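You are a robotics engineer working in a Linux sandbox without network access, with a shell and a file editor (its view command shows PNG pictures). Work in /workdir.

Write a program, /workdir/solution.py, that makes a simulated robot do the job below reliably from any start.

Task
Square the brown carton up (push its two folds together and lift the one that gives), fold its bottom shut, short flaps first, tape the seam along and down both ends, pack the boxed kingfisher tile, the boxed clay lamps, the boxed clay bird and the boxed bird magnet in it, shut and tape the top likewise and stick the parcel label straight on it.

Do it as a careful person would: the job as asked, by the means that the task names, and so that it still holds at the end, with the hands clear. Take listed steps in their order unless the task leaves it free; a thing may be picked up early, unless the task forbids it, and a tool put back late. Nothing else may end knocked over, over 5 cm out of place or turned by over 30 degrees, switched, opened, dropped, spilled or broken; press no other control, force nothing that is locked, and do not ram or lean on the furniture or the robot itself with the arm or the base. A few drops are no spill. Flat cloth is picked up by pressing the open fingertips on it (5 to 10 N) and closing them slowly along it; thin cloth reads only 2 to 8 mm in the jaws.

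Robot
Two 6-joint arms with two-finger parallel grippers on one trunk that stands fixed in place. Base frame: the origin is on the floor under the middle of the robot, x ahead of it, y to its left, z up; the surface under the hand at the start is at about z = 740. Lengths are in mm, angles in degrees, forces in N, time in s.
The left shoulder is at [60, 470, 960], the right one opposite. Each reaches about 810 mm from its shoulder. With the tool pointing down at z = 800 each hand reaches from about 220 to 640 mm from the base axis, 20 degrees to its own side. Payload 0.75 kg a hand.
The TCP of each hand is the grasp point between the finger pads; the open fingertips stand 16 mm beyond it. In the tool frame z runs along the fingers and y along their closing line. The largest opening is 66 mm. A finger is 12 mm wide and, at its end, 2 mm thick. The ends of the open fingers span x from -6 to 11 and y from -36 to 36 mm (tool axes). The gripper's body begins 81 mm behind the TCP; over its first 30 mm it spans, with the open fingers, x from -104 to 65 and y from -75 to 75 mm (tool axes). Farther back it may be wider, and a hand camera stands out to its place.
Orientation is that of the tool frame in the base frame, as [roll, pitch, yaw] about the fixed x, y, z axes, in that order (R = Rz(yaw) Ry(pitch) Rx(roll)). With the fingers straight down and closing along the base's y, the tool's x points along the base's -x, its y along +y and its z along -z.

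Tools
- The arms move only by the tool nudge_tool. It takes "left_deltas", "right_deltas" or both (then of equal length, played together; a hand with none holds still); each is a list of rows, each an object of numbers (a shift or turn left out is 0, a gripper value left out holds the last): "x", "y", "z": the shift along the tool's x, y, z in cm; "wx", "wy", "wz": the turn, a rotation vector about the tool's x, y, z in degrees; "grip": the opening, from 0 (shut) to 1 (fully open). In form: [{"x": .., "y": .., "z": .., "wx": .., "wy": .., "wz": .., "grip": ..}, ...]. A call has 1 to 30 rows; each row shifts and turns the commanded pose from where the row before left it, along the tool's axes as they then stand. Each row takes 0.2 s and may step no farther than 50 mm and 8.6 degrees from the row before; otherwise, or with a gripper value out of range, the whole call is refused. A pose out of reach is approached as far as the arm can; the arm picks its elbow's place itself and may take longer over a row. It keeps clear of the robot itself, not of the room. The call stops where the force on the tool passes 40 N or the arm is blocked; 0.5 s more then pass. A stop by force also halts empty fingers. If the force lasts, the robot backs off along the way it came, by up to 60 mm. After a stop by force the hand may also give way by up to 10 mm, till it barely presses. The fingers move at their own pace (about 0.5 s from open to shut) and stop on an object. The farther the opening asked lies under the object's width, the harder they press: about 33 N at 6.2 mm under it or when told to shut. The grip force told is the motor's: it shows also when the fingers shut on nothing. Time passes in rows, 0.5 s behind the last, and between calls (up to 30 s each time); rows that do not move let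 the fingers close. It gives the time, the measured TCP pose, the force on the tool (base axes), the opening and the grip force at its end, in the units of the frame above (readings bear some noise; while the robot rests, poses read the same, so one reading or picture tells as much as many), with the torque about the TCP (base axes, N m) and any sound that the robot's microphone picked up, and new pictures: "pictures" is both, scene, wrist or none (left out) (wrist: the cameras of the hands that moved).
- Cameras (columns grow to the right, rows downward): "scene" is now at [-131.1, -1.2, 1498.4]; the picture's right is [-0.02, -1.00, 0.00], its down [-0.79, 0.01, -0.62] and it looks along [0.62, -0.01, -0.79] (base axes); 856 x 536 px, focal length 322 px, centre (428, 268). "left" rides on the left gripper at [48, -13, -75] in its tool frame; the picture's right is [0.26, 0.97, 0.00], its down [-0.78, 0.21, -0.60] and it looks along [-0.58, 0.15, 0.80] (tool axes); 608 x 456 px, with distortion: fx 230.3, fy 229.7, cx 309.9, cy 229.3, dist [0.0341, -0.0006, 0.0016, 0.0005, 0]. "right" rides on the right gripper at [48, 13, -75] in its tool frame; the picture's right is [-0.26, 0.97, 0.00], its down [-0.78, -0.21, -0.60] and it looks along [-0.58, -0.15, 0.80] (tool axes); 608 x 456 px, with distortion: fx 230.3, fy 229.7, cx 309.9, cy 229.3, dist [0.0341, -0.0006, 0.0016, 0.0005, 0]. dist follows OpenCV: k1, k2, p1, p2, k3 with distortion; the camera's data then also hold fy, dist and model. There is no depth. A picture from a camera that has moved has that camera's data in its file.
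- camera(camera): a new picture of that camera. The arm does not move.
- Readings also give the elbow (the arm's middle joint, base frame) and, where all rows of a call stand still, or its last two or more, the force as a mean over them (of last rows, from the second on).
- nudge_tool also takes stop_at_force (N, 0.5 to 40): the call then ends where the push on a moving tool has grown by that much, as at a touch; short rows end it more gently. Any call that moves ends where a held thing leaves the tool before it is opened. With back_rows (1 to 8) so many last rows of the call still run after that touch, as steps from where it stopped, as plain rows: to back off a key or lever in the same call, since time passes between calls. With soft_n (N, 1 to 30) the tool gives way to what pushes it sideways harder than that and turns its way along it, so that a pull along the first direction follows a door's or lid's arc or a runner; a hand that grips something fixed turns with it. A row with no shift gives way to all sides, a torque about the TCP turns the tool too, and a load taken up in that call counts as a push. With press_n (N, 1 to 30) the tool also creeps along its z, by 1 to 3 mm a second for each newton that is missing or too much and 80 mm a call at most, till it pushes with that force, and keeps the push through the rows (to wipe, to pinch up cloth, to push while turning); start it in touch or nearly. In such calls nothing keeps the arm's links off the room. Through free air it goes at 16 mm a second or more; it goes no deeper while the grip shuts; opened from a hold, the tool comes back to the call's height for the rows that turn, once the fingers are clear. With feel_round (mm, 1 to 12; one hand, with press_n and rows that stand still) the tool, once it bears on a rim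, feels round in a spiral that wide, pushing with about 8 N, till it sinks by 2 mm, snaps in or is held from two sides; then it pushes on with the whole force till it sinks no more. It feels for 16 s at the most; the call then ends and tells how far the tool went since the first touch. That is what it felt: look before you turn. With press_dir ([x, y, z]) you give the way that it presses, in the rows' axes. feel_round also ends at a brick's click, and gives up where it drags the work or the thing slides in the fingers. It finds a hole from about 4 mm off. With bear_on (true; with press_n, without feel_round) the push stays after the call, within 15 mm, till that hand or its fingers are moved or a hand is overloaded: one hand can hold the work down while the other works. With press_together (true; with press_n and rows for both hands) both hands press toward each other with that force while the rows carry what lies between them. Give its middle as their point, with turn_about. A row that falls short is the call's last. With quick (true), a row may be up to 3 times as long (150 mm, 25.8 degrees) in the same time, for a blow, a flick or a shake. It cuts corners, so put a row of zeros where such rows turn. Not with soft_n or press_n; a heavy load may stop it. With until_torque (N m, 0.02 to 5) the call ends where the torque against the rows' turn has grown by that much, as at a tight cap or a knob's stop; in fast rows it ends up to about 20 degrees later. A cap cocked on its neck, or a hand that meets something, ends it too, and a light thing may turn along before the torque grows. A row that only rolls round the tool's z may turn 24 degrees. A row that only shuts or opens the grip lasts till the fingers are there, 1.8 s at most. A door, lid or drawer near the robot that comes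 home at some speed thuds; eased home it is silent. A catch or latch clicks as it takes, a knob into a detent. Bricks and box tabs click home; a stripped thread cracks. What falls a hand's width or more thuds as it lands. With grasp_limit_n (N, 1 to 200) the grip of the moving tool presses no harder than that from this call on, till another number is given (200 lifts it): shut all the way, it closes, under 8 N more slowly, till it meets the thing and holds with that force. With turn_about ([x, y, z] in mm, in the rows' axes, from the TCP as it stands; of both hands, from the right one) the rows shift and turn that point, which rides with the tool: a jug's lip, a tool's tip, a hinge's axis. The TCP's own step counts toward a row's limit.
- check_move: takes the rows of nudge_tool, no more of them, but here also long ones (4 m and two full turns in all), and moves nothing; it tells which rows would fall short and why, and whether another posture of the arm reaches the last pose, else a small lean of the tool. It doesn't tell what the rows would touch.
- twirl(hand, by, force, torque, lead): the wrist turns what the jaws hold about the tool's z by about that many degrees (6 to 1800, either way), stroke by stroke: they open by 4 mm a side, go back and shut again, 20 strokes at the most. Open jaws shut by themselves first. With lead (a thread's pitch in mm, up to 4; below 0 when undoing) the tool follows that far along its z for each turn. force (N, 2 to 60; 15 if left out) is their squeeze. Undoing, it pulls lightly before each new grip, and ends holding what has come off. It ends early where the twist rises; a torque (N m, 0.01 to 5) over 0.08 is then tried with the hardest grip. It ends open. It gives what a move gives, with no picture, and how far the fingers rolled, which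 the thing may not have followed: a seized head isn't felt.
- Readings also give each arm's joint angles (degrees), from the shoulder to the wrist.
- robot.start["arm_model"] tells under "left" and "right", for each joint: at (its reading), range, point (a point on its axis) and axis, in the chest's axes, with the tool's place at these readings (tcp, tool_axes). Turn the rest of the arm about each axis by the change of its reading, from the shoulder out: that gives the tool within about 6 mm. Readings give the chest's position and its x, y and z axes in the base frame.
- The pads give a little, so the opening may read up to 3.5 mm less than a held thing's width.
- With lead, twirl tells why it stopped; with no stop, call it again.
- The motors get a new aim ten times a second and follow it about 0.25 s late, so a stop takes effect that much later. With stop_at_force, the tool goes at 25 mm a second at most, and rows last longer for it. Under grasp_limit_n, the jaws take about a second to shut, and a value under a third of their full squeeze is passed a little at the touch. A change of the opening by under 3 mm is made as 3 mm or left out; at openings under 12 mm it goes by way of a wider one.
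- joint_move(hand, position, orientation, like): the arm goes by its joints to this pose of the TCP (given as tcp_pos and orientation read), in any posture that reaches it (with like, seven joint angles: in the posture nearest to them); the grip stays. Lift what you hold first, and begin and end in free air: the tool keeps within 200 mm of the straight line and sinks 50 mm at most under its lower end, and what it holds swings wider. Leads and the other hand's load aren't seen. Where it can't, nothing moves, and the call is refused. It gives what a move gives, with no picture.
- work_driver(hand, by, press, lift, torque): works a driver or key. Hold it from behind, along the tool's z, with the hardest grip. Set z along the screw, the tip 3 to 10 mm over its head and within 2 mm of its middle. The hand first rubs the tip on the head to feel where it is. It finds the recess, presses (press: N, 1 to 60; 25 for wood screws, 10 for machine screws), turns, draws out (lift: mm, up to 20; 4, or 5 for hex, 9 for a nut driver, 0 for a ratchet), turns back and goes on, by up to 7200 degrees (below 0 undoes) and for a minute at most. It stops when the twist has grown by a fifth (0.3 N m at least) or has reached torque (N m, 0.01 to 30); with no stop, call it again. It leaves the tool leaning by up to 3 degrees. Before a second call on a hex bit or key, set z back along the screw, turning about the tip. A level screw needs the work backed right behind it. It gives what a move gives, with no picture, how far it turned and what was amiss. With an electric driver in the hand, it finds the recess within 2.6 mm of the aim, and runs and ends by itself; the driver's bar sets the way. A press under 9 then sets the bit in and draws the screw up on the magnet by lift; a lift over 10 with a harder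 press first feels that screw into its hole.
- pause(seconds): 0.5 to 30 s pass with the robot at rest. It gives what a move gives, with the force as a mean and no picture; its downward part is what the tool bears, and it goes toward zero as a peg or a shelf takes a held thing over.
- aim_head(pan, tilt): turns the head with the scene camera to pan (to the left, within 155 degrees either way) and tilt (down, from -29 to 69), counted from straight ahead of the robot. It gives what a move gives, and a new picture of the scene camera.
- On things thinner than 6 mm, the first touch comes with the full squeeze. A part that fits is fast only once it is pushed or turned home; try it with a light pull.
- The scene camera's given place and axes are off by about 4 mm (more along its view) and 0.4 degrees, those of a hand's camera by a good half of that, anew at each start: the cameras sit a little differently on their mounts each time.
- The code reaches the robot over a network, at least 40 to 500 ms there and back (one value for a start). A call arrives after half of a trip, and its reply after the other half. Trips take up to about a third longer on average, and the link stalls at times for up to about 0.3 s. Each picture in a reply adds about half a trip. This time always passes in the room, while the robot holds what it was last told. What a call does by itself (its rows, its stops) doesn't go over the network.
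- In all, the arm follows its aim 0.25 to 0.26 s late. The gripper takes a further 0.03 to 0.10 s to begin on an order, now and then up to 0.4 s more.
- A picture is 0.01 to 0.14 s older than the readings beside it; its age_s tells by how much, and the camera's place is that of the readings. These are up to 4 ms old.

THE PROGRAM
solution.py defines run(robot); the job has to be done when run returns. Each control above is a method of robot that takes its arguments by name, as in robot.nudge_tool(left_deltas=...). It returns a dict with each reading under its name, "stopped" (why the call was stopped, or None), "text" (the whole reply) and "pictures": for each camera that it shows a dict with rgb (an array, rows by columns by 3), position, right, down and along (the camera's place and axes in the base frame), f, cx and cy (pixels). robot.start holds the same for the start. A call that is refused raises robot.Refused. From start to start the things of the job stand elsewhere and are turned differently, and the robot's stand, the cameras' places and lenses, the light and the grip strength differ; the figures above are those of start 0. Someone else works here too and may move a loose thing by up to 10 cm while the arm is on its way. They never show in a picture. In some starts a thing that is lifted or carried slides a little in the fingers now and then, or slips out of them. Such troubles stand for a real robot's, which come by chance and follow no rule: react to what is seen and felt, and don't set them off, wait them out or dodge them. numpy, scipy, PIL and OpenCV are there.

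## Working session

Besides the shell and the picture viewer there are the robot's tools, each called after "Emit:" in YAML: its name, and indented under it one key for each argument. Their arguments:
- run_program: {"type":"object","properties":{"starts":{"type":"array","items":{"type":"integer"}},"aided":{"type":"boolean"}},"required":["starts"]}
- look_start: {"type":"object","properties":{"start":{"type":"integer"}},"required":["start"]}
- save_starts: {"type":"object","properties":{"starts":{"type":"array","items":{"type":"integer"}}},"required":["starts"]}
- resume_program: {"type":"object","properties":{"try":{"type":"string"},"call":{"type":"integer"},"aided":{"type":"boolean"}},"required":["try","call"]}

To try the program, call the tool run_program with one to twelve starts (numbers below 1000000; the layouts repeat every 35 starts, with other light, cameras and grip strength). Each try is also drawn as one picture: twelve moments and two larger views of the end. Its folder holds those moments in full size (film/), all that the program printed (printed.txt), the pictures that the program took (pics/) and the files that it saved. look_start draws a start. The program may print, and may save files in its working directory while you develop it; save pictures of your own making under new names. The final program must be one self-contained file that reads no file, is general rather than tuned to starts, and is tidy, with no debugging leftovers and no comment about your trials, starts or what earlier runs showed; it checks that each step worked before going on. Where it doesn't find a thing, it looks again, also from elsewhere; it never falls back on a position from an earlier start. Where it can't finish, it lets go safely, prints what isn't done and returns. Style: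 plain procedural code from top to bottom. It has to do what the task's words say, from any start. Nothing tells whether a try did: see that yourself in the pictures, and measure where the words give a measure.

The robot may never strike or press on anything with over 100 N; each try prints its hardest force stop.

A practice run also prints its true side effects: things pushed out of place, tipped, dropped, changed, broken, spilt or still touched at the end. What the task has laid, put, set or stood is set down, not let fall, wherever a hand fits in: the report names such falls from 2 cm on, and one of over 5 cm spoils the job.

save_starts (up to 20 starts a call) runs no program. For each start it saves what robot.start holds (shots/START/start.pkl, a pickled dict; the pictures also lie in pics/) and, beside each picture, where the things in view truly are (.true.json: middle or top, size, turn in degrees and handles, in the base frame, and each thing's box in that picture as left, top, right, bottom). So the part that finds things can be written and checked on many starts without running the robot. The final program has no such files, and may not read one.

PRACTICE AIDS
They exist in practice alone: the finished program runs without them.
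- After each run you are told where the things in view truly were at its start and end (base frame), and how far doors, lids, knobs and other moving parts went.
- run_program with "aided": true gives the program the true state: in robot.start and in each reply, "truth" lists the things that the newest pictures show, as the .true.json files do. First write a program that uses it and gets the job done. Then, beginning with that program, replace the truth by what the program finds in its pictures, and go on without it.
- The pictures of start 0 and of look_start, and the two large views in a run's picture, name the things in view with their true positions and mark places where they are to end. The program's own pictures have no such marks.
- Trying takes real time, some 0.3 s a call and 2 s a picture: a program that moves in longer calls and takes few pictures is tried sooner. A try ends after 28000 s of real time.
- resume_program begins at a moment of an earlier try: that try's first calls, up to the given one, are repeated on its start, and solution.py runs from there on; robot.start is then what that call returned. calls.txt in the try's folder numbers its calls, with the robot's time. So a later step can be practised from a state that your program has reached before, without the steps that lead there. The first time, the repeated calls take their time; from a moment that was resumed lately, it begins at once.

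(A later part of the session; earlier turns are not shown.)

Emit:
run_program:
  starts: [1072,1075,1080,1081,1083,1084,1086,1087,1088,1089,1090,1092]

```text
start 1072: the program ran to its end; ended at 1220 s after 715 calls; force stops 0; side effects: none; picture: runs/115_start1072/film.png
truly, at the start (base frame, mm): brown carton middle [470.0, 60.0, 742.0], turned -95.0 degrees; boxed kingfisher tile middle [358.0, 271.0, 765.0], turned 28.0 degrees; brown carton inside top [426.0, 64.0, 818.0], turned -95.0 degrees; boxed clay lamps middle [506.0, 239.0, 767.0], turned -54.0 degrees; boxed clay bird middle [589.0, 359.0, 770.0], turned -71.0 degrees; boxed bird magnet middle [563.0, 451.0, 763.0], turned 21.0 degrees; parcel label middle [496.0, -409.0, 827.0], turned -92.0 degrees; brown carton back bottom flap middle [368.0, -81.0, 751.0], turned to 0.0 degrees (shut 90.0, open 0.0); brown carton back wall middle [456.0, -89.0, 751.0], turned to 178.0 degrees (shut 90.0, open 0.0); brown carton front bottom flap middle [382.0, 68.0, 742.0], turned to 0.0 degrees (shut 90.0, open 0.0); brown carton left bottom flap middle [388.0, 98.0, 748.0], turned to 0.0 degrees (shut 90.0, open 0.0); brown carton left wall middle [473.0, 90.0, 748.0], turned to 2.0 degrees (shut 90.0, open 0.0); brown carton back top flap middle [544.0, -97.0, 751.0], turned to 0.0 degrees (shut 90.0, open 0.0); brown carton front top flap middle [558.0, 52.0, 742.0], turned to 0.0 degrees (shut 90.0, open 0.0); blue tape gun middle [494.0, -277.0, 781.0], turned -2.0 degrees; brown carton left top flap middle [557.0, 82.0, 748.0], turned to 0.0 degrees (shut 90.0, open 0.0)
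truly, at the end (base frame, mm): brown carton middle [433.0, 14.0, 792.0], turned -91.0 degrees; parcel label middle [324.0, 14.0, 845.0], turned 1.0 degrees; brown carton right top flap middle [355.0, -53.0, 839.0], turned to 90.0 degrees (shut 90.0, open 0.0); brown carton left top flap middle [358.0, 84.0, 839.0], turned to 90.0 degrees (shut 90.0, open 0.0); brown carton right wall middle [354.0, -92.0, 792.0], turned to 89.9 degrees (shut 90.0, open 0.0); brown carton left wall middle [358.0, 122.0, 792.0], turned to 89.9 degrees (shut 90.0, open 0.0); blue tape gun middle [489.0, -278.0, 781.0], turned -3.0 degrees; order ware board middle [478.0, 333.0, 746.0], turned -89.0 degrees; label feeder middle [522.0, -410.0, 789.0], turned -92.0 degrees; brown carton back top flap middle [318.0, 16.0, 843.0], turned to 90.2 degrees (shut 90.0, open 0.0); packing ware board middle [493.0, -343.0, 746.0], turned -92.0 degrees; brown carton front top flap middle [395.0, 14.0, 843.0], turned to 90.3 degrees (shut 90.0, open 0.0); brown carton back wall middle [279.0, 17.0, 792.0], turned to 90.1 degrees (shut 90.0, open 0.0)
truly, parts that move: brown carton back bottom flap turns from 90 (shut) to 0 (open) degrees: 0 at the start, -2.1 to 90.3 on the way, 90.1 at the end; brown carton back wall turns from 90 (shut) to 0 (open) degrees: 178 at the start, 45 to 178 on the way, 90.1 at the end; brown carton front bottom flap turns from 90 (shut) to 0 (open) degrees: 0 at the start, -2.4 to 90.3 on the way, 90 at the end; brown carton left bottom flap turns from 90 (shut) to 0 (open) degrees: 0 at the start, 0 to 144 on the way, 89.7 at the end; brown carton left wall turns from 90 (shut) to 0 (open) degrees: 2 at the start, 2 to 135 on the way, 89.9 at the end; brown carton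 back top flap turns from 90 (shut) to 0 (open) degrees: 0 at the start, -100.8 to 90.3 on the way, 90.2 at the end; brown carton front top flap turns from 90 (shut) to 0 (open) degrees: 0 at the start, -99.5 to 90.3 on the way, 90.3 at the end; brown carton left top flap turns from 90 (shut) to 0 (open) degrees: 0 at the start, -77.5 to 145.1 on the way, 90 at the end

start 1075: the program ran to its end; ended at 1229 s after 684 calls; force stops 0; side effects: none; picture: runs/115_start1075/film.png
truly, at the start (base frame, mm): brown carton middle [416.0, 165.0, 742.0], turned -89.0 degrees; boxed kingfisher tile middle [315.0, 350.0, 765.0], turned -107.0 degrees; brown carton inside top [371.0, 164.0, 818.0], turned -89.0 degrees; boxed clay lamps middle [566.0, 423.0, 767.0], turned 108.0 degrees; boxed clay bird middle [470.0, 556.0, 770.0], turned -173.0 degrees; boxed bird magnet middle [450.0, 366.0, 763.0], turned -69.0 degrees; parcel label middle [424.0, -332.0, 827.0], turned -96.0 degrees; brown carton back bottom flap middle [331.0, 13.0, 751.0], turned to 0.0 degrees (shut 90.0, open 0.0); brown carton back wall middle [419.0, 15.0, 751.0], turned to 178.0 degrees (shut 90.0, open 0.0); brown carton front bottom flap middle [327.0, 163.0, 742.0], turned to 0.0 degrees (shut 90.0, open 0.0); brown carton left bottom flap middle [330.0, 193.0, 748.0], turned to 0.0 degrees (shut 90.0, open 0.0); brown carton back top flap middle [508.0, 18.0, 751.0], turned to 0.0 degrees (shut 90.0, open 0.0); order ware board middle [432.0, 445.0, 746.0], turned -83.0 degrees; brown carton left wall middle [415.0, 195.0, 748.0], turned to 2.0 degrees (shut 90.0, open 0.0); blue tape gun middle [431.0, -200.0, 781.0], turned -6.0 degrees; brown carton front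 top flap middle [505.0, 168.0, 742.0], turned to 0.0 degrees (shut 90.0, open 0.0)
truly, at the end (base frame, mm): brown carton middle [434.0, 17.0, 792.0], turned -92.0 degrees; parcel label middle [323.0, 12.0, 845.0], turned 1.0 degrees; label feeder middle [450.0, -335.0, 789.0], turned -96.0 degrees; brown carton left top flap middle [360.0, 87.0, 839.0], turned to 90.0 degrees (shut 90.0, open 0.0); brown carton right top flap middle [354.0, -50.0, 839.0], turned to 90.0 degrees (shut 90.0, open 0.0); blue tape gun middle [433.0, -197.0, 781.0], turned -6.0 degrees; brown carton left wall middle [360.0, 125.0, 792.0], turned to 88.9 degrees (shut 90.0, open 0.0); brown carton right wall middle [354.0, -89.0, 792.0], turned to 88.9 degrees (shut 90.0, open 0.0); packing ware board middle [426.0, -266.0, 746.0], turned -96.0 degrees; order ware board middle [432.0, 445.0, 746.0], turned -83.0 degrees; brown carton back top flap middle [318.0, 18.0, 843.0], turned to 90.3 degrees (shut 90.0, open 0.0); brown carton front top flap middle [396.0, 19.0, 843.0], turned to 90.3 degrees (shut 90.0, open 0.0); brown carton back wall middle [280.0, 19.0, 792.0], turned to 91.1 degrees (shut 90.0, open 0.0)
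truly, parts that move: brown carton back bottom flap turns from 90 (shut) to 0 (open) degrees: 0 at the start, -3.2 to 90.3 on the way, 90.1 at the end; brown carton back wall turns from 90 (shut) to 0 (open) degrees: 178 at the start, 45 to 178 on the way, 91.1 at the end; brown carton front bottom flap turns from 90 (shut) to 0 (open) degrees: 0 at the start, -0.9 to 90.3 on the way, 90 at the end; brown carton left bottom flap turns from 90 (shut) to 0 (open) degrees: 0 at the start, 0 to 147.9 on the way, 89.7 at the end; brown carton back top flap turns from 90 (shut) to 0 (open) degrees: 0 at the start, -102.6 to 90.3 on the way, 90.3 at the end; brown carton left wall turns from 90 (shut) to 0 (open) degrees: 2 at the start, 2 to 135 on the way, 88.9 at the end; brown carton front top flap turns from 90 (shut) to 0 (open) degrees: 0 at the start, -101.8 to 90.3 on the way, 90.3 at the end; brown carton left top flap turns from 90 (shut) to 0 (open) degrees: 0 at the start, -77.8 to 146.3 on the way, 90 at the end

start 1080: the program ran to its end; ended at 1833 s after 1021 calls; force stops 0; side effects: none; picture: runs/115_start1080/film.png
truly, at the start (base frame, mm): brown carton middle [466.0, 204.0, 742.0], turned -97.0 degrees; boxed kingfisher tile middle [390.0, 388.0, 765.0], turned 34.0 degrees; brown carton inside top [421.0, 210.0, 818.0], turned -97.0 degrees; boxed clay lamps middle [608.0, 396.0, 767.0], turned 79.0 degrees; boxed clay bird middle [591.0, 508.0, 770.0], turned -9.0 degrees; boxed bird magnet middle [490.0, 583.0, 763.0], turned -17.0 degrees; parcel label middle [482.0, -274.0, 827.0], turned -93.0 degrees; brown carton back bottom flap middle [359.0, 67.0, 751.0], turned to 0.0 degrees (shut 90.0, open 0.0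); brown carton back wall middle [447.0, 55.0, 751.0], turned to 178.0 degrees (shut 90.0, open 0.0); brown carton back top flap middle [535.0, 44.0, 751.0], turned to 0.0 degrees (shut 90.0, open 0.0); blue tape gun middle [483.0, -141.0, 781.0], turned -3.0 degrees; order ware board middle [463.0, 478.0, 746.0], turned -88.0 degrees; brown carton front bottom flap middle [378.0, 215.0, 742.0], turned to 0.0 degrees (shut 90.0, open 0.0); brown carton left bottom flap middle [385.0, 245.0, 748.0], turned to 0.0 degrees (shut 90.0, open 0.0); brown carton left wall middle [469.0, 234.0, 748.0], turned to 2.0 degrees (shut 90.0, open 0.0); packing ware board middle [481.0, -208.0, 746.0], turned -93.0 degrees
truly, at the end (base frame, mm): brown carton middle [283.0, 53.0, 792.0], turned 88.0 degrees; parcel label middle [331.0, 47.0, 845.0], turned 1.0 degrees; brown carton left top flap middle [356.0, -15.0, 839.0], turned to 90.0 degrees (shut 90.0, open 0.0); brown carton right top flap middle [363.0, 123.0, 839.0], turned to 90.0 degrees (shut 90.0, open 0.0); brown carton right wall middle [362.0, 161.0, 792.0], turned to 87.7 degrees (shut 90.0, open 0.0); label feeder middle [508.0, -275.0, 789.0], turned -93.0 degrees; brown carton left wall middle [356.0, -53.0, 792.0], turned to 87.7 degrees (shut 90.0, open 0.0); blue tape gun middle [481.0, -133.0, 781.0], turned -4.0 degrees; packing ware board middle [481.0, -208.0, 746.0], turned -93.0 degrees; brown carton front top flap middle [321.0, 52.0, 843.0], turned to 90.3 degrees (shut 90.0, open 0.0); order ware board middle [463.0, 478.0, 746.0], turned -88.0 degrees; brown carton back top flap middle [398.0, 56.0, 843.0], turned to 90.3 degrees (shut 90.0, open 0.0); brown carton back wall middle [436.0,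 55.0, 792.0], turned to 92.3 degrees (shut 90.0, open 0.0)
truly, parts that move: brown carton back bottom flap turns from 90 (shut) to 0 (open) degrees: 0 at the start, -4.9 to 90.3 on the way, 90 at the end; brown carton back wall turns from 90 (shut) to 0 (open) degrees: 178 at the start, 45 to 178 on the way, 92.3 at the end; brown carton back top flap turns from 90 (shut) to 0 (open) degrees: 0 at the start, -105.7 to 90.3 on the way, 90.3 at the end; brown carton front bottom flap turns from 90 (shut) to 0 (open) degrees: 0 at the start, 0 to 90.3 on the way, 90.1 at the end; brown carton left bottom flap turns from 90 (shut) to 0 (open) degrees: 0 at the start, 0 to 147.1 on the way, 89.7 at the end; brown carton left wall turns from 90 (shut) to 0 (open) degrees: 2 at the start, 2 to 135 on the way, 87.7 at the end; brown carton left top flap turns from 90 (shut) to 0 (open) degrees: 0 at the start, -71.1 to 142.3 on the way, 90 at the end; brown carton front top flap turns from 90 (shut) to 0 (open) degrees: 0 at the start, -96.9 to 90.3 on the way, 90.3 at the end

start 1081: the program ran to its end; ended at 1191 s after 665 calls; force stops 0; side effects: none; picture: runs/115_start1081/film.png
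truly, at the start (base frame, mm): brown carton middle [483.0, 56.0, 742.0], turned -89.0 degrees; boxed kingfisher tile middle [430.0, 244.0, 765.0], turned 6.0 degrees; brown carton inside top [438.0, 55.0, 818.0], turned -89.0 degrees; boxed clay lamps middle [571.0, 229.0, 767.0], turned 90.0 degrees; boxed clay bird middle [454.0, 434.0, 770.0], turned 28.0 degrees; boxed bird magnet middle [359.0, 347.0, 763.0], turned 9.0 degrees; parcel label middle [461.0, -432.0, 827.0], turned -92.0 degrees; brown carton back bottom flap middle [396.0, -95.0, 751.0], turned to 0.0 degrees (shut 90.0, open 0.0); brown carton back wall middle [485.0, -94.0, 751.0], turned to 178.0 degrees (shut 90.0, open 0.0); brown carton front bottom flap middle [394.0, 54.0, 742.0], turned to 0.0 degrees (shut 90.0, open 0.0); brown carton left bottom flap middle [397.0, 85.0, 748.0], turned to 0.0 degrees (shut 90.0, open 0.0); brown carton left wall middle [482.0, 86.0, 748.0], turned to 2.0 degrees (shut 90.0, open 0.0); order ware board middle [493.0, 335.0, 746.0], turned -95.0 degrees; brown carton back top flap middle [574.0, -92.0, 751.0], turned to 0.0 degrees (shut 90.0, open 0.0); blue tape gun middle [460.0, -299.0, 781.0], turned -2.0 degrees; brown carton front top flap middle [572.0, 57.0, 742.0], turned to 0.0 degrees (shut 90.0, open 0.0)
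truly, at the end (base frame, mm): brown carton middle [445.0, 12.0, 792.0], turned -91.0 degrees; parcel label middle [337.0, 11.0, 845.0], turned -1.0 degrees; brown carton right top flap middle [367.0, -56.0, 839.0], turned to 89.9 degrees (shut 90.0, open 0.0); blue tape gun middle [450.0, -300.0, 781.0], turned -3.0 degrees; brown carton left top flap middle [369.0, 82.0, 839.0], turned to 89.9 degrees (shut 90.0, open 0.0); brown carton right wall middle [367.0, -94.0, 792.0], turned to 89.7 degrees (shut 90.0, open 0.0); brown carton left wall middle [370.0, 120.0, 792.0], turned to 89.7 degrees (shut 90.0, open 0.0); label feeder middle [487.0, -433.0, 789.0], turned -92.0 degrees; packing ware board middle [459.0, -366.0, 746.0], turned -92.0 degrees; order ware board middle [493.0, 335.0, 746.0], turned -95.0 degrees; brown carton back top flap middle [330.0, 13.0, 843.0], turned to 90.2 degrees (shut 90.0, open 0.0); brown carton front top flap middle [407.0, 13.0, 843.0], turned to 90.2 degrees (shut 90.0, open 0.0); brown carton back wall middle [292.0, 14.0, 792.0], turned to 90.3 degrees (shut 90.0, open 0.0)
truly, parts that move: brown carton back bottom flap turns from 90 (shut) to 0 (open) degrees: 0 at the start, -1.5 to 90.3 on the way, 90.1 at the end; brown carton back wall turns from 90 (shut) to 0 (open) degrees: 178 at the start, 45 to 178 on the way, 90.3 at the end; brown carton front bottom flap turns from 90 (shut) to 0 (open) degrees: 0 at the start, -2.3 to 90.3 on the way, 90 at the end; brown carton left bottom flap turns from 90 (shut) to 0 (open) degrees: 0 at the start, -1.4 to 142.5 on the way, 89.7 at the end; brown carton left wall turns from 90 (shut) to 0 (open) degrees: 2 at the start, 2 to 135 on the way, 89.7 at the end; brown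 carton back top flap turns from 90 (shut) to 0 (open) degrees: 0 at the start, -98.7 to 90.3 on the way, 90.2 at the end; brown carton front top flap turns from 90 (shut) to 0 (open) degrees: 0 at the start, -93.7 to 90.3 on the way, 90.2 at the end; brown carton left top flap turns from 90 (shut) to 0 (open) degrees: 0 at the start, -74.2 to 142.7 on the way, 89.9 at the end

start 1083: the program ran to its end; ended at 1129 s after 690 calls; force stops 0; side effects: none; picture: runs/115_start1083/film.png
truly, at the start (base frame, mm): brown carton middle [463.0, 39.0, 742.0], turned -90.0 degrees; boxed kingfisher tile middle [334.0, 392.0, 765.0], turned 84.0 degrees; brown carton inside top [418.0, 39.0, 818.0], turned -90.0 degrees; boxed clay lamps middle [482.0, 283.0, 767.0], turned -133.0 degrees; boxed clay bird middle [335.0, 261.0, 770.0], turned 53.0 degrees; boxed bird magnet middle [521.0, 439.0, 763.0], turned 111.0 degrees; parcel label middle [465.0, -427.0, 827.0], turned -93.0 degrees; brown carton back bottom flap middle [374.0, -111.0, 751.0], turned to 0.0 degrees (shut 90.0, open 0.0); order ware board middle [466.0, 331.0, 746.0], turned -92.0 degrees; brown carton front bottom flap middle [374.0, 39.0, 742.0], turned to 0.0 degrees (shut 90.0, open 0.0); brown carton back wall middle [463.0, -111.0, 751.0], turned to 178.0 degrees (shut 90.0, open 0.0); brown carton left bottom flap middle [378.0, 69.0, 748.0], turned to 0.0 degrees (shut 90.0, open 0.0); brown carton left wall middle [463.0, 69.0, 748.0], turned to 2.0 degrees (shut 90.0, open 0.0); brown carton back top flap middle [551.0, -111.0, 751.0], turned to 0.0 degrees (shut 90.0, open 0.0); brown carton front top flap middle [552.0, 39.0, 742.0], turned to 0.0 degrees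 (shut 90.0, open 0.0); brown carton left top flap middle [548.0, 69.0, 748.0], turned to 0.0 degrees (shut 90.0, open 0.0)
truly, at the end (base frame, mm): brown carton middle [433.0, 14.0, 792.0], turned -90.0 degrees; parcel label middle [324.0, 15.0, 845.0], turned 0.0 degrees; brown carton right top flap middle [356.0, -55.0, 839.0], turned to 89.9 degrees (shut 90.0, open 0.0); blue tape gun middle [457.0, -295.0, 781.0], turned -1.0 degrees; brown carton left top flap middle [356.0, 82.0, 839.0], turned to 89.9 degrees (shut 90.0, open 0.0); brown carton right wall middle [355.0, -93.0, 792.0], turned to 89.7 degrees (shut 90.0, open 0.0); brown carton left wall middle [356.0, 120.0, 792.0], turned to 89.7 degrees (shut 90.0, open 0.0); order ware board middle [466.0, 331.0, 746.0], turned -92.0 degrees; label feeder middle [491.0, -428.0, 789.0], turned -93.0 degrees; packing ware board middle [464.0, -360.0, 746.0], turned -93.0 degrees; brown carton back top flap middle [317.0, 13.0, 843.0], turned to 90.2 degrees (shut 90.0, open 0.0); brown carton front top flap middle [395.0, 14.0, 843.0], turned to 90.3 degrees (shut 90.0, open 0.0); brown carton back wall middle [279.0, 14.0, 792.0], turned to 90.3 degrees (shut 90.0, open 0.0)
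truly, parts that move: brown carton back bottom flap turns from 90 (shut) to 0 (open) degrees: 0 at the start, -0.7 to 90.3 on the way, 90.1 at the end; brown carton front bottom flap turns from 90 (shut) to 0 (open) degrees: 0 at the start, 0 to 90.3 on the way, 90 at the end; brown carton back wall turns from 90 (shut) to 0 (open) degrees: 178 at the start, 45 to 178 on the way, 90.3 at the end; brown carton left bottom flap turns from 90 (shut) to 0 (open) degrees: 0 at the start, -0.6 to 147.6 on the way, 89.7 at the end; brown carton left wall turns from 90 (shut) to 0 (open) degrees: 2 at the start, 2 to 135 on the way, 89.7 at the end; brown carton back top flap turns from 90 (shut) to 0 (open) degrees: 0 at the start, -99 to 90.3 on the way, 90.2 at the end; brown carton front top flap turns from 90 (shut) to 0 (open) degrees: 0 at the start, -96.6 to 90.3 on the way, 90.3 at the end; brown carton left top flap turns from 90 (shut) to 0 (open) degrees: 0 at the start, -76.6 to 141 on the way, 89.9 at the end

start 1084: the program ran to its end; ended at 1242 s after 691 calls; force stops 0; side effects: none; picture: runs/115_start1084/film.png
truly, at the start (base frame, mm): brown carton middle [449.0, 169.0, 742.0], turned -101.0 degrees; boxed kingfisher tile middle [372.0, 353.0, 765.0], turned 78.0 degrees; brown carton inside top [405.0, 177.0, 818.0], turned -101.0 degrees; boxed clay lamps middle [535.0, 414.0, 767.0], turned -1.0 degrees; boxed clay bird middle [379.0, 467.0, 770.0], turned 153.0 degrees; boxed bird magnet middle [477.0, 578.0, 763.0], turned -52.0 degrees; parcel label middle [477.0, -339.0, 827.0], turned -85.0 degrees; brown carton back bottom flap middle [332.0, 39.0, 751.0], turned to 0.0 degrees (shut 90.0, open 0.0);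 brown carton back wall middle [419.0, 22.0, 751.0], turned to 178.0 degrees (shut 90.0, open 0.0); brown carton front bottom flap middle [362.0, 186.0, 742.0], turned to 0.0 degrees (shut 90.0, open 0.0); brown carton left bottom flap middle [371.0, 215.0, 748.0], turned to 0.0 degrees (shut 90.0, open 0.0); brown carton back top flap middle [506.0, 4.0, 751.0], turned to 0.0 degrees (shut 90.0, open 0.0); brown carton left wall middle [455.0, 198.0, 748.0], turned to 2.0 degrees (shut 90.0, open 0.0); blue tape gun middle [460.0, -207.0, 781.0], turned 5.0 degrees; brown carton front top flap middle [536.0, 151.0, 742.0], turned to 0.0 degrees (shut 90.0, open 0.0); brown carton left top flap middle [538.0, 181.0, 748.0], turned to 0.0 degrees (shut 90.0, open 0.0)
truly, at the end (base frame, mm): brown carton middle [427.0, 15.0, 792.0], turned -92.0 degrees; parcel label middle [320.0, 10.0, 845.0], turned 0.0 degrees; brown carton right top flap middle [348.0, -53.0, 839.0], turned to 90.0 degrees (shut 90.0, open 0.0); brown carton left top flap middle [353.0, 84.0, 839.0], turned to 90.0 degrees (shut 90.0, open 0.0); label feeder middle [503.0, -336.0, 789.0], turned -85.0 degrees; brown carton right wall middle [347.0, -91.0, 792.0], turned to 88.3 degrees (shut 90.0, open 0.0); brown carton left wall middle [353.0, 122.0, 792.0], turned to 88.3 degrees (shut 90.0, open 0.0); blue tape gun middle [460.0, -205.0, 781.0], turned 3.0 degrees; packing ware board middle [467.0, -273.0, 746.0], turned -85.0 degrees; brown carton back top flap middle [312.0, 15.0, 843.0], turned to 90.2 degrees (shut 90.0, open 0.0); order ware board middle [470.0, 446.0, 746.0], turned -91.0 degrees; brown carton front top flap middle [389.0, 17.0, 843.0], turned to 90.3 degrees (shut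 90.0, open 0.0); brown carton back wall middle [274.0, 16.0, 792.0], turned to 91.7 degrees (shut 90.0, open 0.0)
truly, parts that move: brown carton back bottom flap turns from 90 (shut) to 0 (open) degrees: 0 at the start, -6.9 to 90.3 on the way, 90.1 at the end; brown carton back wall turns from 90 (shut) to 0 (open) degrees: 178 at the start, 45 to 178 on the way, 91.7 at the end; brown carton front bottom flap turns from 90 (shut) to 0 (open) degrees: 0 at the start, -1.4 to 90.3 on the way, 90 at the end; brown carton left bottom flap turns from 90 (shut) to 0 (open) degrees: 0 at the start, -2.6 to 148.9 on the way, 89.7 at the end; brown carton back top flap turns from 90 (shut) to 0 (open) degrees: 0 at the start, -100.3 to 90.3 on the way, 90.2 at the end; brown carton left wall turns from 90 (shut) to 0 (open) degrees: 2 at the start, 2 to 135 on the way, 88.3 at the end; brown carton front top flap turns from 90 (shut) to 0 (open) degrees: 0 at the start, -100.8 to 90.3 on the way, 90.3 at the end; brown carton left top flap turns from 90 (shut) to 0 (open) degrees: 0 at the start, -77.4 to 148.8 on the way, 90 at the end

start 1086: the program ran to its end; ended at 1517 s after 873 calls; force stops 0; side effects: none; picture: runs/115_start1086/film.png
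truly, at the start (base frame, mm): brown carton middle [426.0, 110.0, 742.0], turned -88.0 degrees; boxed kingfisher tile middle [507.0, 516.0, 765.0], turned 157.0 degrees; brown carton inside top [382.0, 109.0, 818.0], turned -88.0 degrees; boxed clay lamps middle [310.0, 370.0, 767.0], turned 96.0 degrees; boxed clay bird middle [347.0, 485.0, 770.0], turned -3.0 degrees; boxed bird magnet middle [396.0, 339.0, 763.0], turned 55.0 degrees; parcel label middle [429.0, -378.0, 827.0], turned -92.0 degrees; brown carton back bottom flap middle [343.0, -43.0, 751.0], turned to 0.0 degrees (shut 90.0, open 0.0); brown carton front bottom flap middle [338.0, 107.0, 742.0], turned to 0.0 degrees (shut 90.0, open 0.0); brown carton left bottom flap middle [340.0, 137.0, 748.0], turned to 0.0 degrees (shut 90.0, open 0.0); brown carton back wall middle [432.0, -40.0, 751.0], turned to 178.0 degrees (shut 90.0, open 0.0); brown carton left wall middle [425.0, 140.0, 748.0], turned to 2.0 degrees (shut 90.0, open 0.0); order ware board middle [430.0, 384.0, 746.0], turned -88.0 degrees; brown carton back top flap middle [521.0, -36.0, 751.0], turned to 0.0 degrees (shut 90.0, open 0.0); brown carton front top flap middle [515.0, 114.0, 742.0], turned to 0.0 degrees (shut 90.0, open 0.0); brown carton left top flap middle [510.0, 144.0, 748.0], turned to 0.0 degrees (shut 90.0, open 0.0)
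truly, at the end (base frame, mm): brown carton middle [278.0, 15.0, 792.0], turned 91.0 degrees; parcel label middle [324.0, 10.0, 845.0], turned 1.0 degrees; blue tape gun middle [428.0, -245.0, 781.0], turned -2.0 degrees; brown carton left top flap middle [355.0, -53.0, 839.0], turned to 89.9 degrees (shut 90.0, open 0.0); label feeder middle [456.0, -379.0, 789.0], turned -92.0 degrees; brown carton right top flap middle [354.0, 84.0, 839.0], turned to 89.9 degrees (shut 90.0, open 0.0); brown carton left wall middle [356.0, -91.0, 792.0], turned to 89.9 degrees (shut 90.0, open 0.0); brown carton right wall middle [354.0, 122.0, 792.0], turned to 89.9 degrees (shut 90.0, open 0.0); packing ware board middle [427.0, -312.0, 746.0], turned -92.0 degrees; order ware board middle [430.0, 384.0, 746.0], turned -88.0 degrees; brown carton front top flap middle [316.0, 15.0, 843.0], turned to 90.2 degrees (shut 90.0, open 0.0); brown carton back top flap middle [393.0, 16.0, 843.0], turned to 90.3 degrees (shut 90.0, open 0.0); brown carton back wall middle [432.0, 16.0, 792.0], turned to 90.1 degrees (shut 90.0, open 0.0)
truly, parts that move: brown carton back bottom flap turns from 90 (shut) to 0 (open) degrees: 0 at the start, -3.1 to 90.3 on the way, 90 at the end; brown carton front bottom flap turns from 90 (shut) to 0 (open) degrees: 0 at the start, 0 to 90.3 on the way, 90 at the end; brown carton left bottom flap turns from 90 (shut) to 0 (open) degrees: 0 at the start, -0.4 to 145.7 on the way, 89.7 at the end; brown carton back wall turns from 90 (shut) to 0 (open) degrees: 178 at the start, 45 to 178 on the way, 90.1 at the end; brown carton left wall turns from 90 (shut) to 0 (open) degrees: 2 at the start, 2 to 135 on the way, 89.9 at the end; brown carton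 back top flap turns from 90 (shut) to 0 (open) degrees: 0 at the start, -100.6 to 90.3 on the way, 90.3 at the end; brown carton front top flap turns from 90 (shut) to 0 (open) degrees: 0 at the start, -97.6 to 90.3 on the way, 90.2 at the end; brown carton left top flap turns from 90 (shut) to 0 (open) degrees: 0 at the start, -75.7 to 142.1 on the way, 89.9 at the end

start 1087: the program ran to its end; ended at 1189 s after 690 calls; force stops 0; side effects: none; picture: runs/115_start1087/film.png
truly, at the start (base frame, mm): brown carton middle [427.0, 198.0, 742.0], turned -83.0 degrees; boxed kingfisher tile middle [319.0, 405.0, 765.0], turned -72.0 degrees; brown carton inside top [382.0, 193.0, 818.0], turned -83.0 degrees; boxed clay lamps middle [528.0, 418.0, 767.0], turned 177.0 degrees; boxed clay bird middle [359.0, 514.0, 770.0], turned 142.0 degrees; boxed bird magnet middle [520.0, 492.0, 763.0], turned -14.0 degrees; parcel label middle [451.0, -274.0, 827.0], turned -86.0 degrees; brown carton back bottom flap middle [357.0, 39.0, 751.0], turned to 0.0 degrees (shut 90.0, open 0.0); brown carton back wall middle [445.0, 50.0, 751.0], turned to 178.0 degrees (shut 90.0, open 0.0); brown carton front bottom flap middle [338.0, 187.0, 742.0], turned to 0.0 degrees (shut 90.0, open 0.0); brown carton left bottom flap middle [339.0, 218.0, 748.0], turned to 0.0 degrees (shut 90.0, open 0.0); blue tape gun middle [435.0, -142.0, 781.0], turned 4.0 degrees; brown carton left wall middle [423.0, 228.0, 748.0], turned to 2.0 degrees (shut 90.0, open 0.0); order ware board middle [425.0, 479.0, 746.0], turned -95.0 degrees; brown carton back top flap middle [533.0, 61.0, 751.0], turned to 0.0 degrees (shut 90.0, open 0.0); brown carton front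 top flap middle [515.0, 209.0, 742.0], turned to 0.0 degrees (shut 90.0, open 0.0)
truly, at the end (base frame, mm): brown carton middle [432.0, 44.0, 792.0], turned -93.0 degrees; parcel label middle [321.0, 43.0, 845.0], turned -1.0 degrees; brown carton right top flap middle [351.0, -23.0, 839.0], turned to 90.0 degrees (shut 90.0, open 0.0); label feeder middle [478.0, -271.0, 789.0], turned -86.0 degrees; brown carton left top flap middle [359.0, 114.0, 839.0], turned to 90.0 degrees (shut 90.0, open 0.0); brown carton right wall middle [351.0, -62.0, 792.0], turned to 88.3 degrees (shut 90.0, open 0.0); blue tape gun middle [431.0, -144.0, 781.0], turned 5.0 degrees; brown carton left wall middle [360.0, 152.0, 792.0], turned to 88.3 degrees (shut 90.0, open 0.0); packing ware board middle [442.0, -208.0, 746.0], turned -86.0 degrees; order ware board middle [425.0, 479.0, 746.0], turned -95.0 degrees; brown carton back top flap middle [317.0, 45.0, 843.0], turned to 90.2 degrees (shut 90.0, open 0.0); brown carton front top flap middle [394.0, 45.0, 843.0], turned to 90.3 degrees (shut 90.0, open 0.0); brown carton back wall middle [278.0, 46.0, 792.0], turned to 91.7 degrees (shut 90.0, open 0.0)
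truly, parts that move: brown carton back bottom flap turns from 90 (shut) to 0 (open) degrees: 0 at the start, -5.6 to 90.3 on the way, 90.1 at the end; brown carton back wall turns from 90 (shut) to 0 (open) degrees: 178 at the start, 45 to 178 on the way, 91.7 at the end; brown carton front bottom flap turns from 90 (shut) to 0 (open) degrees: 0 at the start, -0.1 to 90.3 on the way, 90 at the end; brown carton left bottom flap turns from 90 (shut) to 0 (open) degrees: 0 at the start, -0.1 to 146 on the way, 89.7 at the end; brown carton left wall turns from 90 (shut) to 0 (open) degrees: 2 at the start, 2 to 135 on the way, 88.3 at the end; brown carton back top flap turns from 90 (shut) to 0 (open) degrees: 0 at the start, -97.2 to 90.3 on the way, 90.2 at the end; brown carton front top flap turns from 90 (shut) to 0 (open) degrees: 0 at the start, -99.9 to 90.3 on the way, 90.3 at the end; brown carton left top flap turns from 90 (shut) to 0 (open) degrees: 0 at the start, -76.1 to 143.5 on the way, 90 at the end

start 1088: the program ran to its end; ended at 1233 s after 697 calls; force stops 0; side effects: none; picture: runs/115_start1088/film.png
truly, at the start (base frame, mm): brown carton middle [482.0, 99.0, 742.0], turned -88.0 degrees; boxed kingfisher tile middle [372.0, 283.0, 765.0], turned -9.0 degrees; brown carton inside top [438.0, 97.0, 818.0], turned -88.0 degrees; boxed clay lamps middle [496.0, 285.0, 767.0], turned -51.0 degrees; boxed clay bird middle [371.0, 422.0, 770.0], turned 17.0 degrees; boxed bird magnet middle [405.0, 506.0, 763.0], turned 129.0 degrees; parcel label middle [479.0, -370.0, 827.0], turned -86.0 degrees; brown carton back bottom flap middle [400.0, -55.0, 751.0], turned to 0.0 degrees (shut 90.0, open 0.0);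 brown carton back wall middle [489.0, -51.0, 751.0], turned to 178.0 degrees (shut 90.0, open 0.0); brown carton front bottom flap middle [393.0, 95.0, 742.0], turned to 0.0 degrees (shut 90.0, open 0.0); brown carton left bottom flap middle [396.0, 125.0, 748.0], turned to 0.0 degrees (shut 90.0, open 0.0); brown carton left wall middle [481.0, 129.0, 748.0], turned to 2.0 degrees (shut 90.0, open 0.0); blue tape gun middle [463.0, -239.0, 781.0], turned 4.0 degrees; brown carton back top flap middle [577.0, -47.0, 751.0], turned to 0.0 degrees (shut 90.0, open 0.0); brown carton front top flap middle [571.0, 102.0, 742.0], turned to 0.0 degrees (shut 90.0, open 0.0); brown carton left top flap middle [566.0, 132.0, 748.0], turned to 0.0 degrees (shut 90.0, open 0.0)
truly, at the end (base frame, mm): brown carton middle [446.0, 15.0, 792.0], turned -90.0 degrees; parcel label middle [341.0, 14.0, 845.0], turned 1.0 degrees; brown carton right top flap middle [369.0, -55.0, 839.0], turned to 90.0 degrees (shut 90.0, open 0.0); brown carton left top flap middle [370.0, 83.0, 839.0], turned to 90.0 degrees (shut 90.0, open 0.0); blue tape gun middle [459.0, -237.0, 781.0], turned 4.0 degrees; brown carton left wall middle [370.0, 121.0, 792.0], turned to 89.0 degrees (shut 90.0, open 0.0); brown carton right wall middle [369.0, -93.0, 792.0], turned to 89.0 degrees (shut 90.0, open 0.0); label feeder middle [505.0, -368.0, 789.0], turned -86.0 degrees; packing ware board middle [469.0, -305.0, 746.0], turned -86.0 degrees; order ware board middle [484.0, 378.0, 746.0], turned -89.0 degrees; brown carton back top flap middle [331.0, 13.0, 843.0], turned to 90.2 degrees (shut 90.0, open 0.0); brown carton front top flap middle [408.0, 15.0, 843.0], turned to 90.3 degrees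 (shut 90.0, open 0.0); brown carton back wall middle [293.0, 13.0, 792.0], turned to 91.0 degrees (shut 90.0, open 0.0)
truly, parts that move: brown carton back bottom flap turns from 90 (shut) to 0 (open) degrees: 0 at the start, -1.1 to 90.3 on the way, 90.1 at the end; brown carton back wall turns from 90 (shut) to 0 (open) degrees: 178 at the start, 45 to 178 on the way, 91 at the end; brown carton front bottom flap turns from 90 (shut) to 0 (open) degrees: 0 at the start, -1.3 to 90.3 on the way, 90 at the end; brown carton left bottom flap turns from 90 (shut) to 0 (open) degrees: 0 at the start, -0.2 to 147 on the way, 89.7 at the end; brown carton left wall turns from 90 (shut) to 0 (open) degrees: 2 at the start, 2 to 135 on the way, 89 at the end; brown carton back top flap turns from 90 (shut) to 0 (open) degrees: 0 at the start, -102.5 to 90.3 on the way, 90.2 at the end; brown carton front top flap turns from 90 (shut) to 0 (open) degrees: 0 at the start, -99.3 to 90.3 on the way, 90.3 at the end; brown carton left top flap turns from 90 (shut) to 0 (open) degrees: 0 at the start, -75.9 to 145.2 on the way, 90 at the end

start 1089: the program ran to its end; ended at 1138 s after 697 calls; force stops 0; side effects: none; picture: runs/115_start1089/film.png
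truly, at the start (base frame, mm): brown carton middle [415.0, 11.0, 742.0], turned -81.0 degrees; boxed kingfisher tile middle [318.0, 200.0, 765.0], turned -107.0 degrees; brown carton inside top [371.0, 4.0, 818.0], turned -81.0 degrees; boxed clay lamps middle [581.0, 233.0, 767.0], turned -30.0 degrees; boxed clay bird middle [355.0, 369.0, 770.0], turned 150.0 degrees; boxed bird magnet middle [455.0, 370.0, 763.0], turned 63.0 degrees; parcel label middle [432.0, -473.0, 827.0], turned -93.0 degrees; brown carton left bottom flap middle [326.0, 27.0, 748.0], turned to 0.0 degrees (shut 90.0, open 0.0); brown carton left wall middle [410.0, 41.0, 748.0], turned to 2.0 degrees (shut 90.0, open 0.0); brown carton front bottom flap middle [327.0, -3.0, 742.0], turned to 0.0 degrees (shut 90.0, open 0.0); order ware board middle [445.0, 301.0, 746.0], turned -86.0 degrees; brown carton left top flap middle [494.0, 55.0, 748.0], turned to 0.0 degrees (shut 90.0, open 0.0); brown carton back bottom flap middle [351.0, -151.0, 751.0], turned to 0.0 degrees (shut 90.0, open 0.0); brown carton front top flap middle [502.0, 26.0, 742.0], turned to 0.0 degrees (shut 90.0, open 0.0); brown carton back wall middle [439.0, -137.0, 751.0], turned to 178.0 degrees (shut 90.0, open 0.0); brown carton back top flap middle [527.0, -122.0, 751.0], turned to 0.0 degrees (shut 90.0, open 0.0)
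truly, at the end (base frame, mm): brown carton middle [436.0, 15.0, 792.0], turned -92.0 degrees; parcel label middle [327.0, 8.0, 845.0], turned 0.0 degrees; blue tape gun middle [422.0, -342.0, 781.0], turned -4.0 degrees; brown carton right top flap middle [357.0, -53.0, 839.0], turned to 90.0 degrees (shut 90.0, open 0.0); brown carton left top flap middle [362.0, 84.0, 839.0], turned to 90.0 degrees (shut 90.0, open 0.0); brown carton right wall middle [357.0, -92.0, 792.0], turned to 88.2 degrees (shut 90.0, open 0.0); brown carton left wall middle [362.0, 122.0, 792.0], turned to 88.2 degrees (shut 90.0, open 0.0); order ware board middle [445.0, 301.0, 746.0], turned -86.0 degrees; packing ware board middle [430.0, -407.0, 746.0], turned -93.0 degrees; label feeder middle [458.0, -474.0, 789.0], turned -93.0 degrees; brown carton back top flap middle [321.0, 14.0, 843.0], turned to 90.2 degrees (shut 90.0, open 0.0); brown carton front top flap middle [398.0, 16.0, 843.0], turned to 90.3 degrees (shut 90.0, open 0.0); brown carton back wall middle [283.0, 15.0, 792.0], turned to 91.8 degrees (shut 90.0, open 0.0)
truly, parts that move: brown carton left bottom flap turns from 90 (shut) to 0 (open) degrees: 0 at the start, -1.4 to 146.3 on the way, 89.7 at the end; brown carton left wall turns from 90 (shut) to 0 (open) degrees: 2 at the start, 2 to 135 on the way, 88.2 at the end; brown carton front bottom flap turns from 90 (shut) to 0 (open) degrees: 0 at the start, -1.5 to 90.3 on the way, 90 at the end; brown carton left top flap turns from 90 (shut) to 0 (open) degrees: 0 at the start, -77.3 to 144.2 on the way, 90 at the end; brown carton back bottom flap turns from 90 (shut) to 0 (open) degrees: 0 at the start, -1.5 to 90.3 on the way, 90 at the end; brown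 carton front top flap turns from 90 (shut) to 0 (open) degrees: 0 at the start, -98 to 90.3 on the way, 90.3 at the end; brown carton back wall turns from 90 (shut) to 0 (open) degrees: 178 at the start, 45 to 178 on the way, 91.8 at the end; brown carton back top flap turns from 90 (shut) to 0 (open) degrees: 0 at the start, -101.1 to 90.3 on the way, 90.2 at the end

start 1090: the program ran to its end; ended at 1106 s after 667 calls; force stops 0; side effects: none; picture: runs/115_start1090/film.png
truly, at the start (base frame, mm): boxed kingfisher tile middle [337.0, 226.0, 765.0], turned -30.0 degrees; brown carton inside top [437.0, 22.0, 818.0], turned -100.0 degrees; boxed clay lamps middle [484.0, 201.0, 767.0], turned -70.0 degrees; boxed clay bird middle [497.0, 388.0, 770.0], turned -37.0 degrees; boxed bird magnet middle [618.0, 171.0, 763.0], turned 134.0 degrees; parcel label middle [464.0, -457.0, 827.0], turned -93.0 degrees; order ware board middle [475.0, 280.0, 746.0], turned -90.0 degrees; brown carton left bottom flap middle [403.0, 59.0, 748.0], turned to 0.0 degrees (shut 90.0, open 0.0); brown carton back bottom flap middle [369.0, -118.0, 751.0], turned to 0.0 degrees (shut 90.0, open 0.0); brown carton front bottom flap middle [394.0, 30.0, 742.0], turned to 0.0 degrees (shut 90.0, open 0.0); brown carton left wall middle [486.0, 44.0, 748.0], turned to 2.0 degrees (shut 90.0, open 0.0); brown carton right bottom flap middle [368.0, -149.0, 744.0], turned to -0.0 degrees (shut 90.0, open 0.0); brown carton back wall middle [456.0, -133.0, 751.0], turned to 178.0 degrees (shut 90.0, open 0.0); brown carton left top flap middle [570.0, 30.0, 748.0], turned to 0.0 degrees (shut 90.0, open 0.0); brown carton front top flap middle [569.0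, 0.0, 742.0], turned to 0.0 degrees (shut 90.0, open 0.0); brown carton back top flap middle [544.0, -148.0, 751.0], turned to 0.0 degrees (shut 90.0, open 0.0)
truly, at the end (base frame, mm): brown carton middle [445.0, 15.0, 792.0], turned -90.0 degrees; parcel label middle [338.0, 12.0, 845.0], turned 0.0 degrees; brown carton right top flap middle [367.0, -54.0, 839.0], turned to 90.0 degrees (shut 90.0, open 0.0); brown carton left top flap middle [368.0, 83.0, 839.0], turned to 90.0 degrees (shut 90.0, open 0.0); blue tape gun middle [464.0, -323.0, 781.0], turned -1.0 degrees; brown carton right wall middle [367.0, -92.0, 792.0], turned to 89.5 degrees (shut 90.0, open 0.0); brown carton left wall middle [368.0, 122.0, 792.0], turned to 89.5 degrees (shut 90.0, open 0.0); order ware board middle [475.0, 280.0, 746.0], turned -90.0 degrees; packing ware board middle [466.0, -391.0, 746.0], turned -93.0 degrees; brown carton back top flap middle [329.0, 14.0, 843.0], turned to 90.3 degrees (shut 90.0, open 0.0); label feeder middle [494.0, -458.0, 789.0], turned -93.0 degrees; brown carton front top flap middle [406.0, 15.0, 843.0], turned to 90.3 degrees (shut 90.0, open 0.0); brown carton back wall middle [291.0, 15.0, 792.0], turned to 90.5 degrees (shut 90.0, open 0.0)
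truly, parts that move: brown carton left bottom flap turns from 90 (shut) to 0 (open) degrees: 0 at the start, -1.2 to 148 on the way, 89.8 at the end; brown carton back bottom flap turns from 90 (shut) to 0 (open) degrees: 0 at the start, -1.1 to 90.3 on the way, 90.1 at the end; brown carton front bottom flap turns from 90 (shut) to 0 (open) degrees: 0 at the start, 0 to 90.3 on the way, 90 at the end; brown carton left wall turns from 90 (shut) to 0 (open) degrees: 2 at the start, 2 to 135 on the way, 89.5 at the end; brown carton right bottom flap turns from 90 (shut) to 0 (open) degrees: -0 at the start, -0.8 to 139.1 on the way, 89.7 at the end; brown carton back wall turns from 90 (shut) to 0 (open) degrees: 178 at the start, 45 to 178 on the way, 90.5 at the end; brown carton left top flap turns from 90 (shut) to 0 (open) degrees: 0 at the start, -74.9 to 143 on the way, 90 at the end; brown carton front top flap turns from 90 (shut) to 0 (open) degrees: 0 at the start, -97.6 to 90.3 on the way, 90.3 at the end

start 1092: the program ran to its end; ended at 1132 s after 674 calls; force stops 0; side effects: none; picture: runs/115_start1092/film.png
truly, at the start (base frame, mm): brown carton middle [479.0, 98.0, 742.0], turned -104.0 degrees; boxed kingfisher tile middle [388.0, 498.0, 765.0], turned -99.0 degrees; brown carton inside top [436.0, 108.0, 818.0], turned -104.0 degrees; boxed clay lamps middle [518.0, 531.0, 766.0], turned 93.0 degrees; boxed clay bird middle [389.0, 405.0, 770.0], turned -10.0 degrees; boxed bird magnet middle [573.0, 275.0, 763.0], turned 34.0 degrees; parcel label middle [469.0, -381.0, 827.0], turned -92.0 degrees; brown carton back bottom flap middle [358.0, -27.0, 751.0], turned to 0.0 degrees (shut 90.0, open 0.0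); brown carton back wall middle [444.0, -48.0, 751.0], turned to 178.0 degrees (shut 90.0, open 0.0); brown carton front bottom flap middle [393.0, 118.0, 742.0], turned to 0.0 degrees (shut 90.0, open 0.0); brown carton left bottom flap middle [404.0, 147.0, 748.0], turned to 0.0 degrees (shut 90.0, open 0.0); brown carton left wall middle [486.0, 127.0, 748.0], turned to 2.0 degrees (shut 90.0, open 0.0); brown carton back top flap middle [531.0, -69.0, 751.0], turned to 0.0 degrees (shut 90.0, open 0.0); brown carton front top flap middle [566.0, 77.0, 742.0], turned to 0.0 degrees (shut 90.0, open 0.0); brown carton left top flap middle [569.0, 107.0, 748.0], turned to 0.0 degrees (shut 90.0, open 0.0); order ware board middle [482.0, 386.0, 746.0], turned -87.0 degrees
truly, at the end (base frame, mm): brown carton middle [440.0, 21.0, 792.0], turned -89.0 degrees; parcel label middle [333.0, 17.0, 845.0], turned 2.0 degrees; brown carton right top flap middle [364.0, -49.0, 839.0], turned to 90.0 degrees (shut 90.0, open 0.0); brown carton left top flap middle [363.0, 88.0, 839.0], turned to 89.9 degrees (shut 90.0, open 0.0); blue tape gun middle [459.0, -251.0, 781.0], turned -2.0 degrees; brown carton right wall middle [365.0, -87.0, 792.0], turned to 89.8 degrees (shut 90.0, open 0.0); brown carton left wall middle [362.0, 126.0, 792.0], turned to 89.8 degrees (shut 90.0, open 0.0); label feeder middle [495.0, -382.0, 789.0], turned -92.0 degrees; packing ware board middle [466.0, -315.0, 746.0], turned -92.0 degrees; order ware board middle [482.0, 386.0, 746.0], turned -87.0 degrees; brown carton back top flap middle [325.0, 19.0, 843.0], turned to 90.2 degrees (shut 90.0, open 0.0); brown carton front top flap middle [402.0, 20.0, 843.0], turned to 90.3 degrees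 (shut 90.0, open 0.0); brown carton back wall middle [287.0, 18.0, 792.0], turned to 90.2 degrees (shut 90.0, open 0.0)
truly, parts that move: brown carton back bottom flap turns from 90 (shut) to 0 (open) degrees: 0 at the start, -1.8 to 90.3 on the way, 90 at the end; brown carton back wall turns from 90 (shut) to 0 (open) degrees: 178 at the start, 45 to 178 on the way, 90.2 at the end; brown carton front bottom flap turns from 90 (shut) to 0 (open) degrees: 0 at the start, -2.3 to 90.3 on the way, 90 at the end; brown carton left bottom flap turns from 90 (shut) to 0 (open) degrees: 0 at the start, -0.3 to 140.6 on the way, 89.7 at the end; brown carton left wall turns from 90 (shut) to 0 (open) degrees: 2 at the start, 2 to 135 on the way, 89.8 at the end; brown carton back top flap turns from 90 (shut) to 0 (open) degrees: 0 at the start, -103.6 to 90.3 on the way, 90.2 at the end; brown carton front top flap turns from 90 (shut) to 0 (open) degrees: 0 at the start, -95.2 to 90.3 on the way, 90.3 at the end; brown carton left top flap turns from 90 (shut) to 0 (open) degrees: 0 at the start, -72.8 to 143.4 on the way, 89.9 at the end
```

```bash
cd /workdir && cmp solution.py tmp/solution_115.py && echo same && for d in runs/115_*; do echo "$d: $(cat $d/printed.txt)"; done; python tmp/sheet.py tmp/v115a.png 115_start1072 115_start1075 115_start1080 115_start1081; python tmp/sheet.py tmp/v115b.png 115_start1083 115_start1084 115_start1086 115_start1087; python tmp/sheet.py tmp/v115c.png 115_start1088 115_start1089 115_start1090 115_start1092; ls -la tmp/v115*; cat tmp/sheet.py
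```

```text
same
runs/115_start1072: 
runs/115_start1075: 
runs/115_start1080: 
runs/115_start1081: 
runs/115_start1083: 
runs/115_start1084: 
runs/115_start1086: 
runs/115_start1087: 
runs/115_start1088: 
runs/115_start1089: 
runs/115_start1090: 
runs/115_start1092: 
-rw-r--r-- 1 agent agent 1409353 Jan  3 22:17 tmp/v115a.png
-rw-r--r-- 1 agent agent 1354427 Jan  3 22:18 tmp/v115b.png
-rw-r--r-- 1 agent agent 1381751 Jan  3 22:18 tmp/v115c.png
# usage: sheet.py out run...  : per run packed carton, final top, left end, right end
import sys,glob,json,cv2,numpy as np,re
def load(f):
    d=json.load(open(f[:-3]+'json'));return cv2.imread(f),d
def virt(f,p,half,size=250,gain=True):
    im,d=load(f);eye=np.array(d['position']);A=np.column_stack([d['right'],d['down'],d['along']])
    z=np.array(p,float)-eye;dist=np.linalg.norm(z);z/=dist;x=np.cross(z,[0,0,1.]);x/=np.linalg.norm(x);y=np.cross(z,x)
    u,v=np.meshgrid(*[np.linspace(-1,1,size)*half/dist]*2);L=(z+u[...,None]*x+v[...,None]*y)@A
    a,b=L[...,0]/L[...,2],L[...,1]/L[...,2];k=d.get('dist',[0]*5);r=a*a+b*b;g=1+k[0]*r+k[1]*r*r
    o=cv2.remap(im,(a*g*d['f']+d['cx']).astype('f4'),(b*g*d.get('fy',d['f'])+d['cy']).astype('f4'),cv2.INTER_CUBIC)
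    return (255*(o/255.)**0.7).astype('u1') if gain else o
rows=[]
for run in sys.argv[2:]:
    F=lambda c:sorted(glob.glob('/workdir/runs/%s/pics/*_%s.png'%(run,c)),key=lambda f:int(f.split('/')[-1].split('_')[0]))
    S=F('scene');best=None
    def count(f):
        h=cv2.cvtColor(virt(f,[360,10,770],95,120,False),cv2.COLOR_BGR2HSV).astype(int);H,s,v=h[...,0]*2,h[...,1],h[...,2]
        return min(((H>155)&(H<195)&(s>45)).sum(),(((H<15)|(H>345))&(s>90)&(v>60)).sum(),((H>46)&(H<62)&(s>150)).sum()*2)
    good=[f for f in S[len(S)//3:] if count(f)>25];packed=good[-1] if good else S[-1]
    # the last look at the goods: first picture of the last group that shows three colours
    tiles=[virt(good[-2] if len(good)>1 else packed,[360,15,790],150),virt(S[-1],[358,20,830],150),virt(F('left')[-1],[358,125,800],135),virt(F('right')[-1],[358,-90,800],135)]
    cv2.putText(tiles[0],run.split('start')[1],(4,20),0,.7,(255,0,255),2);rows.append(np.hstack(tiles))
cv2.imwrite(sys.argv[1],np.vstack(rows))
```

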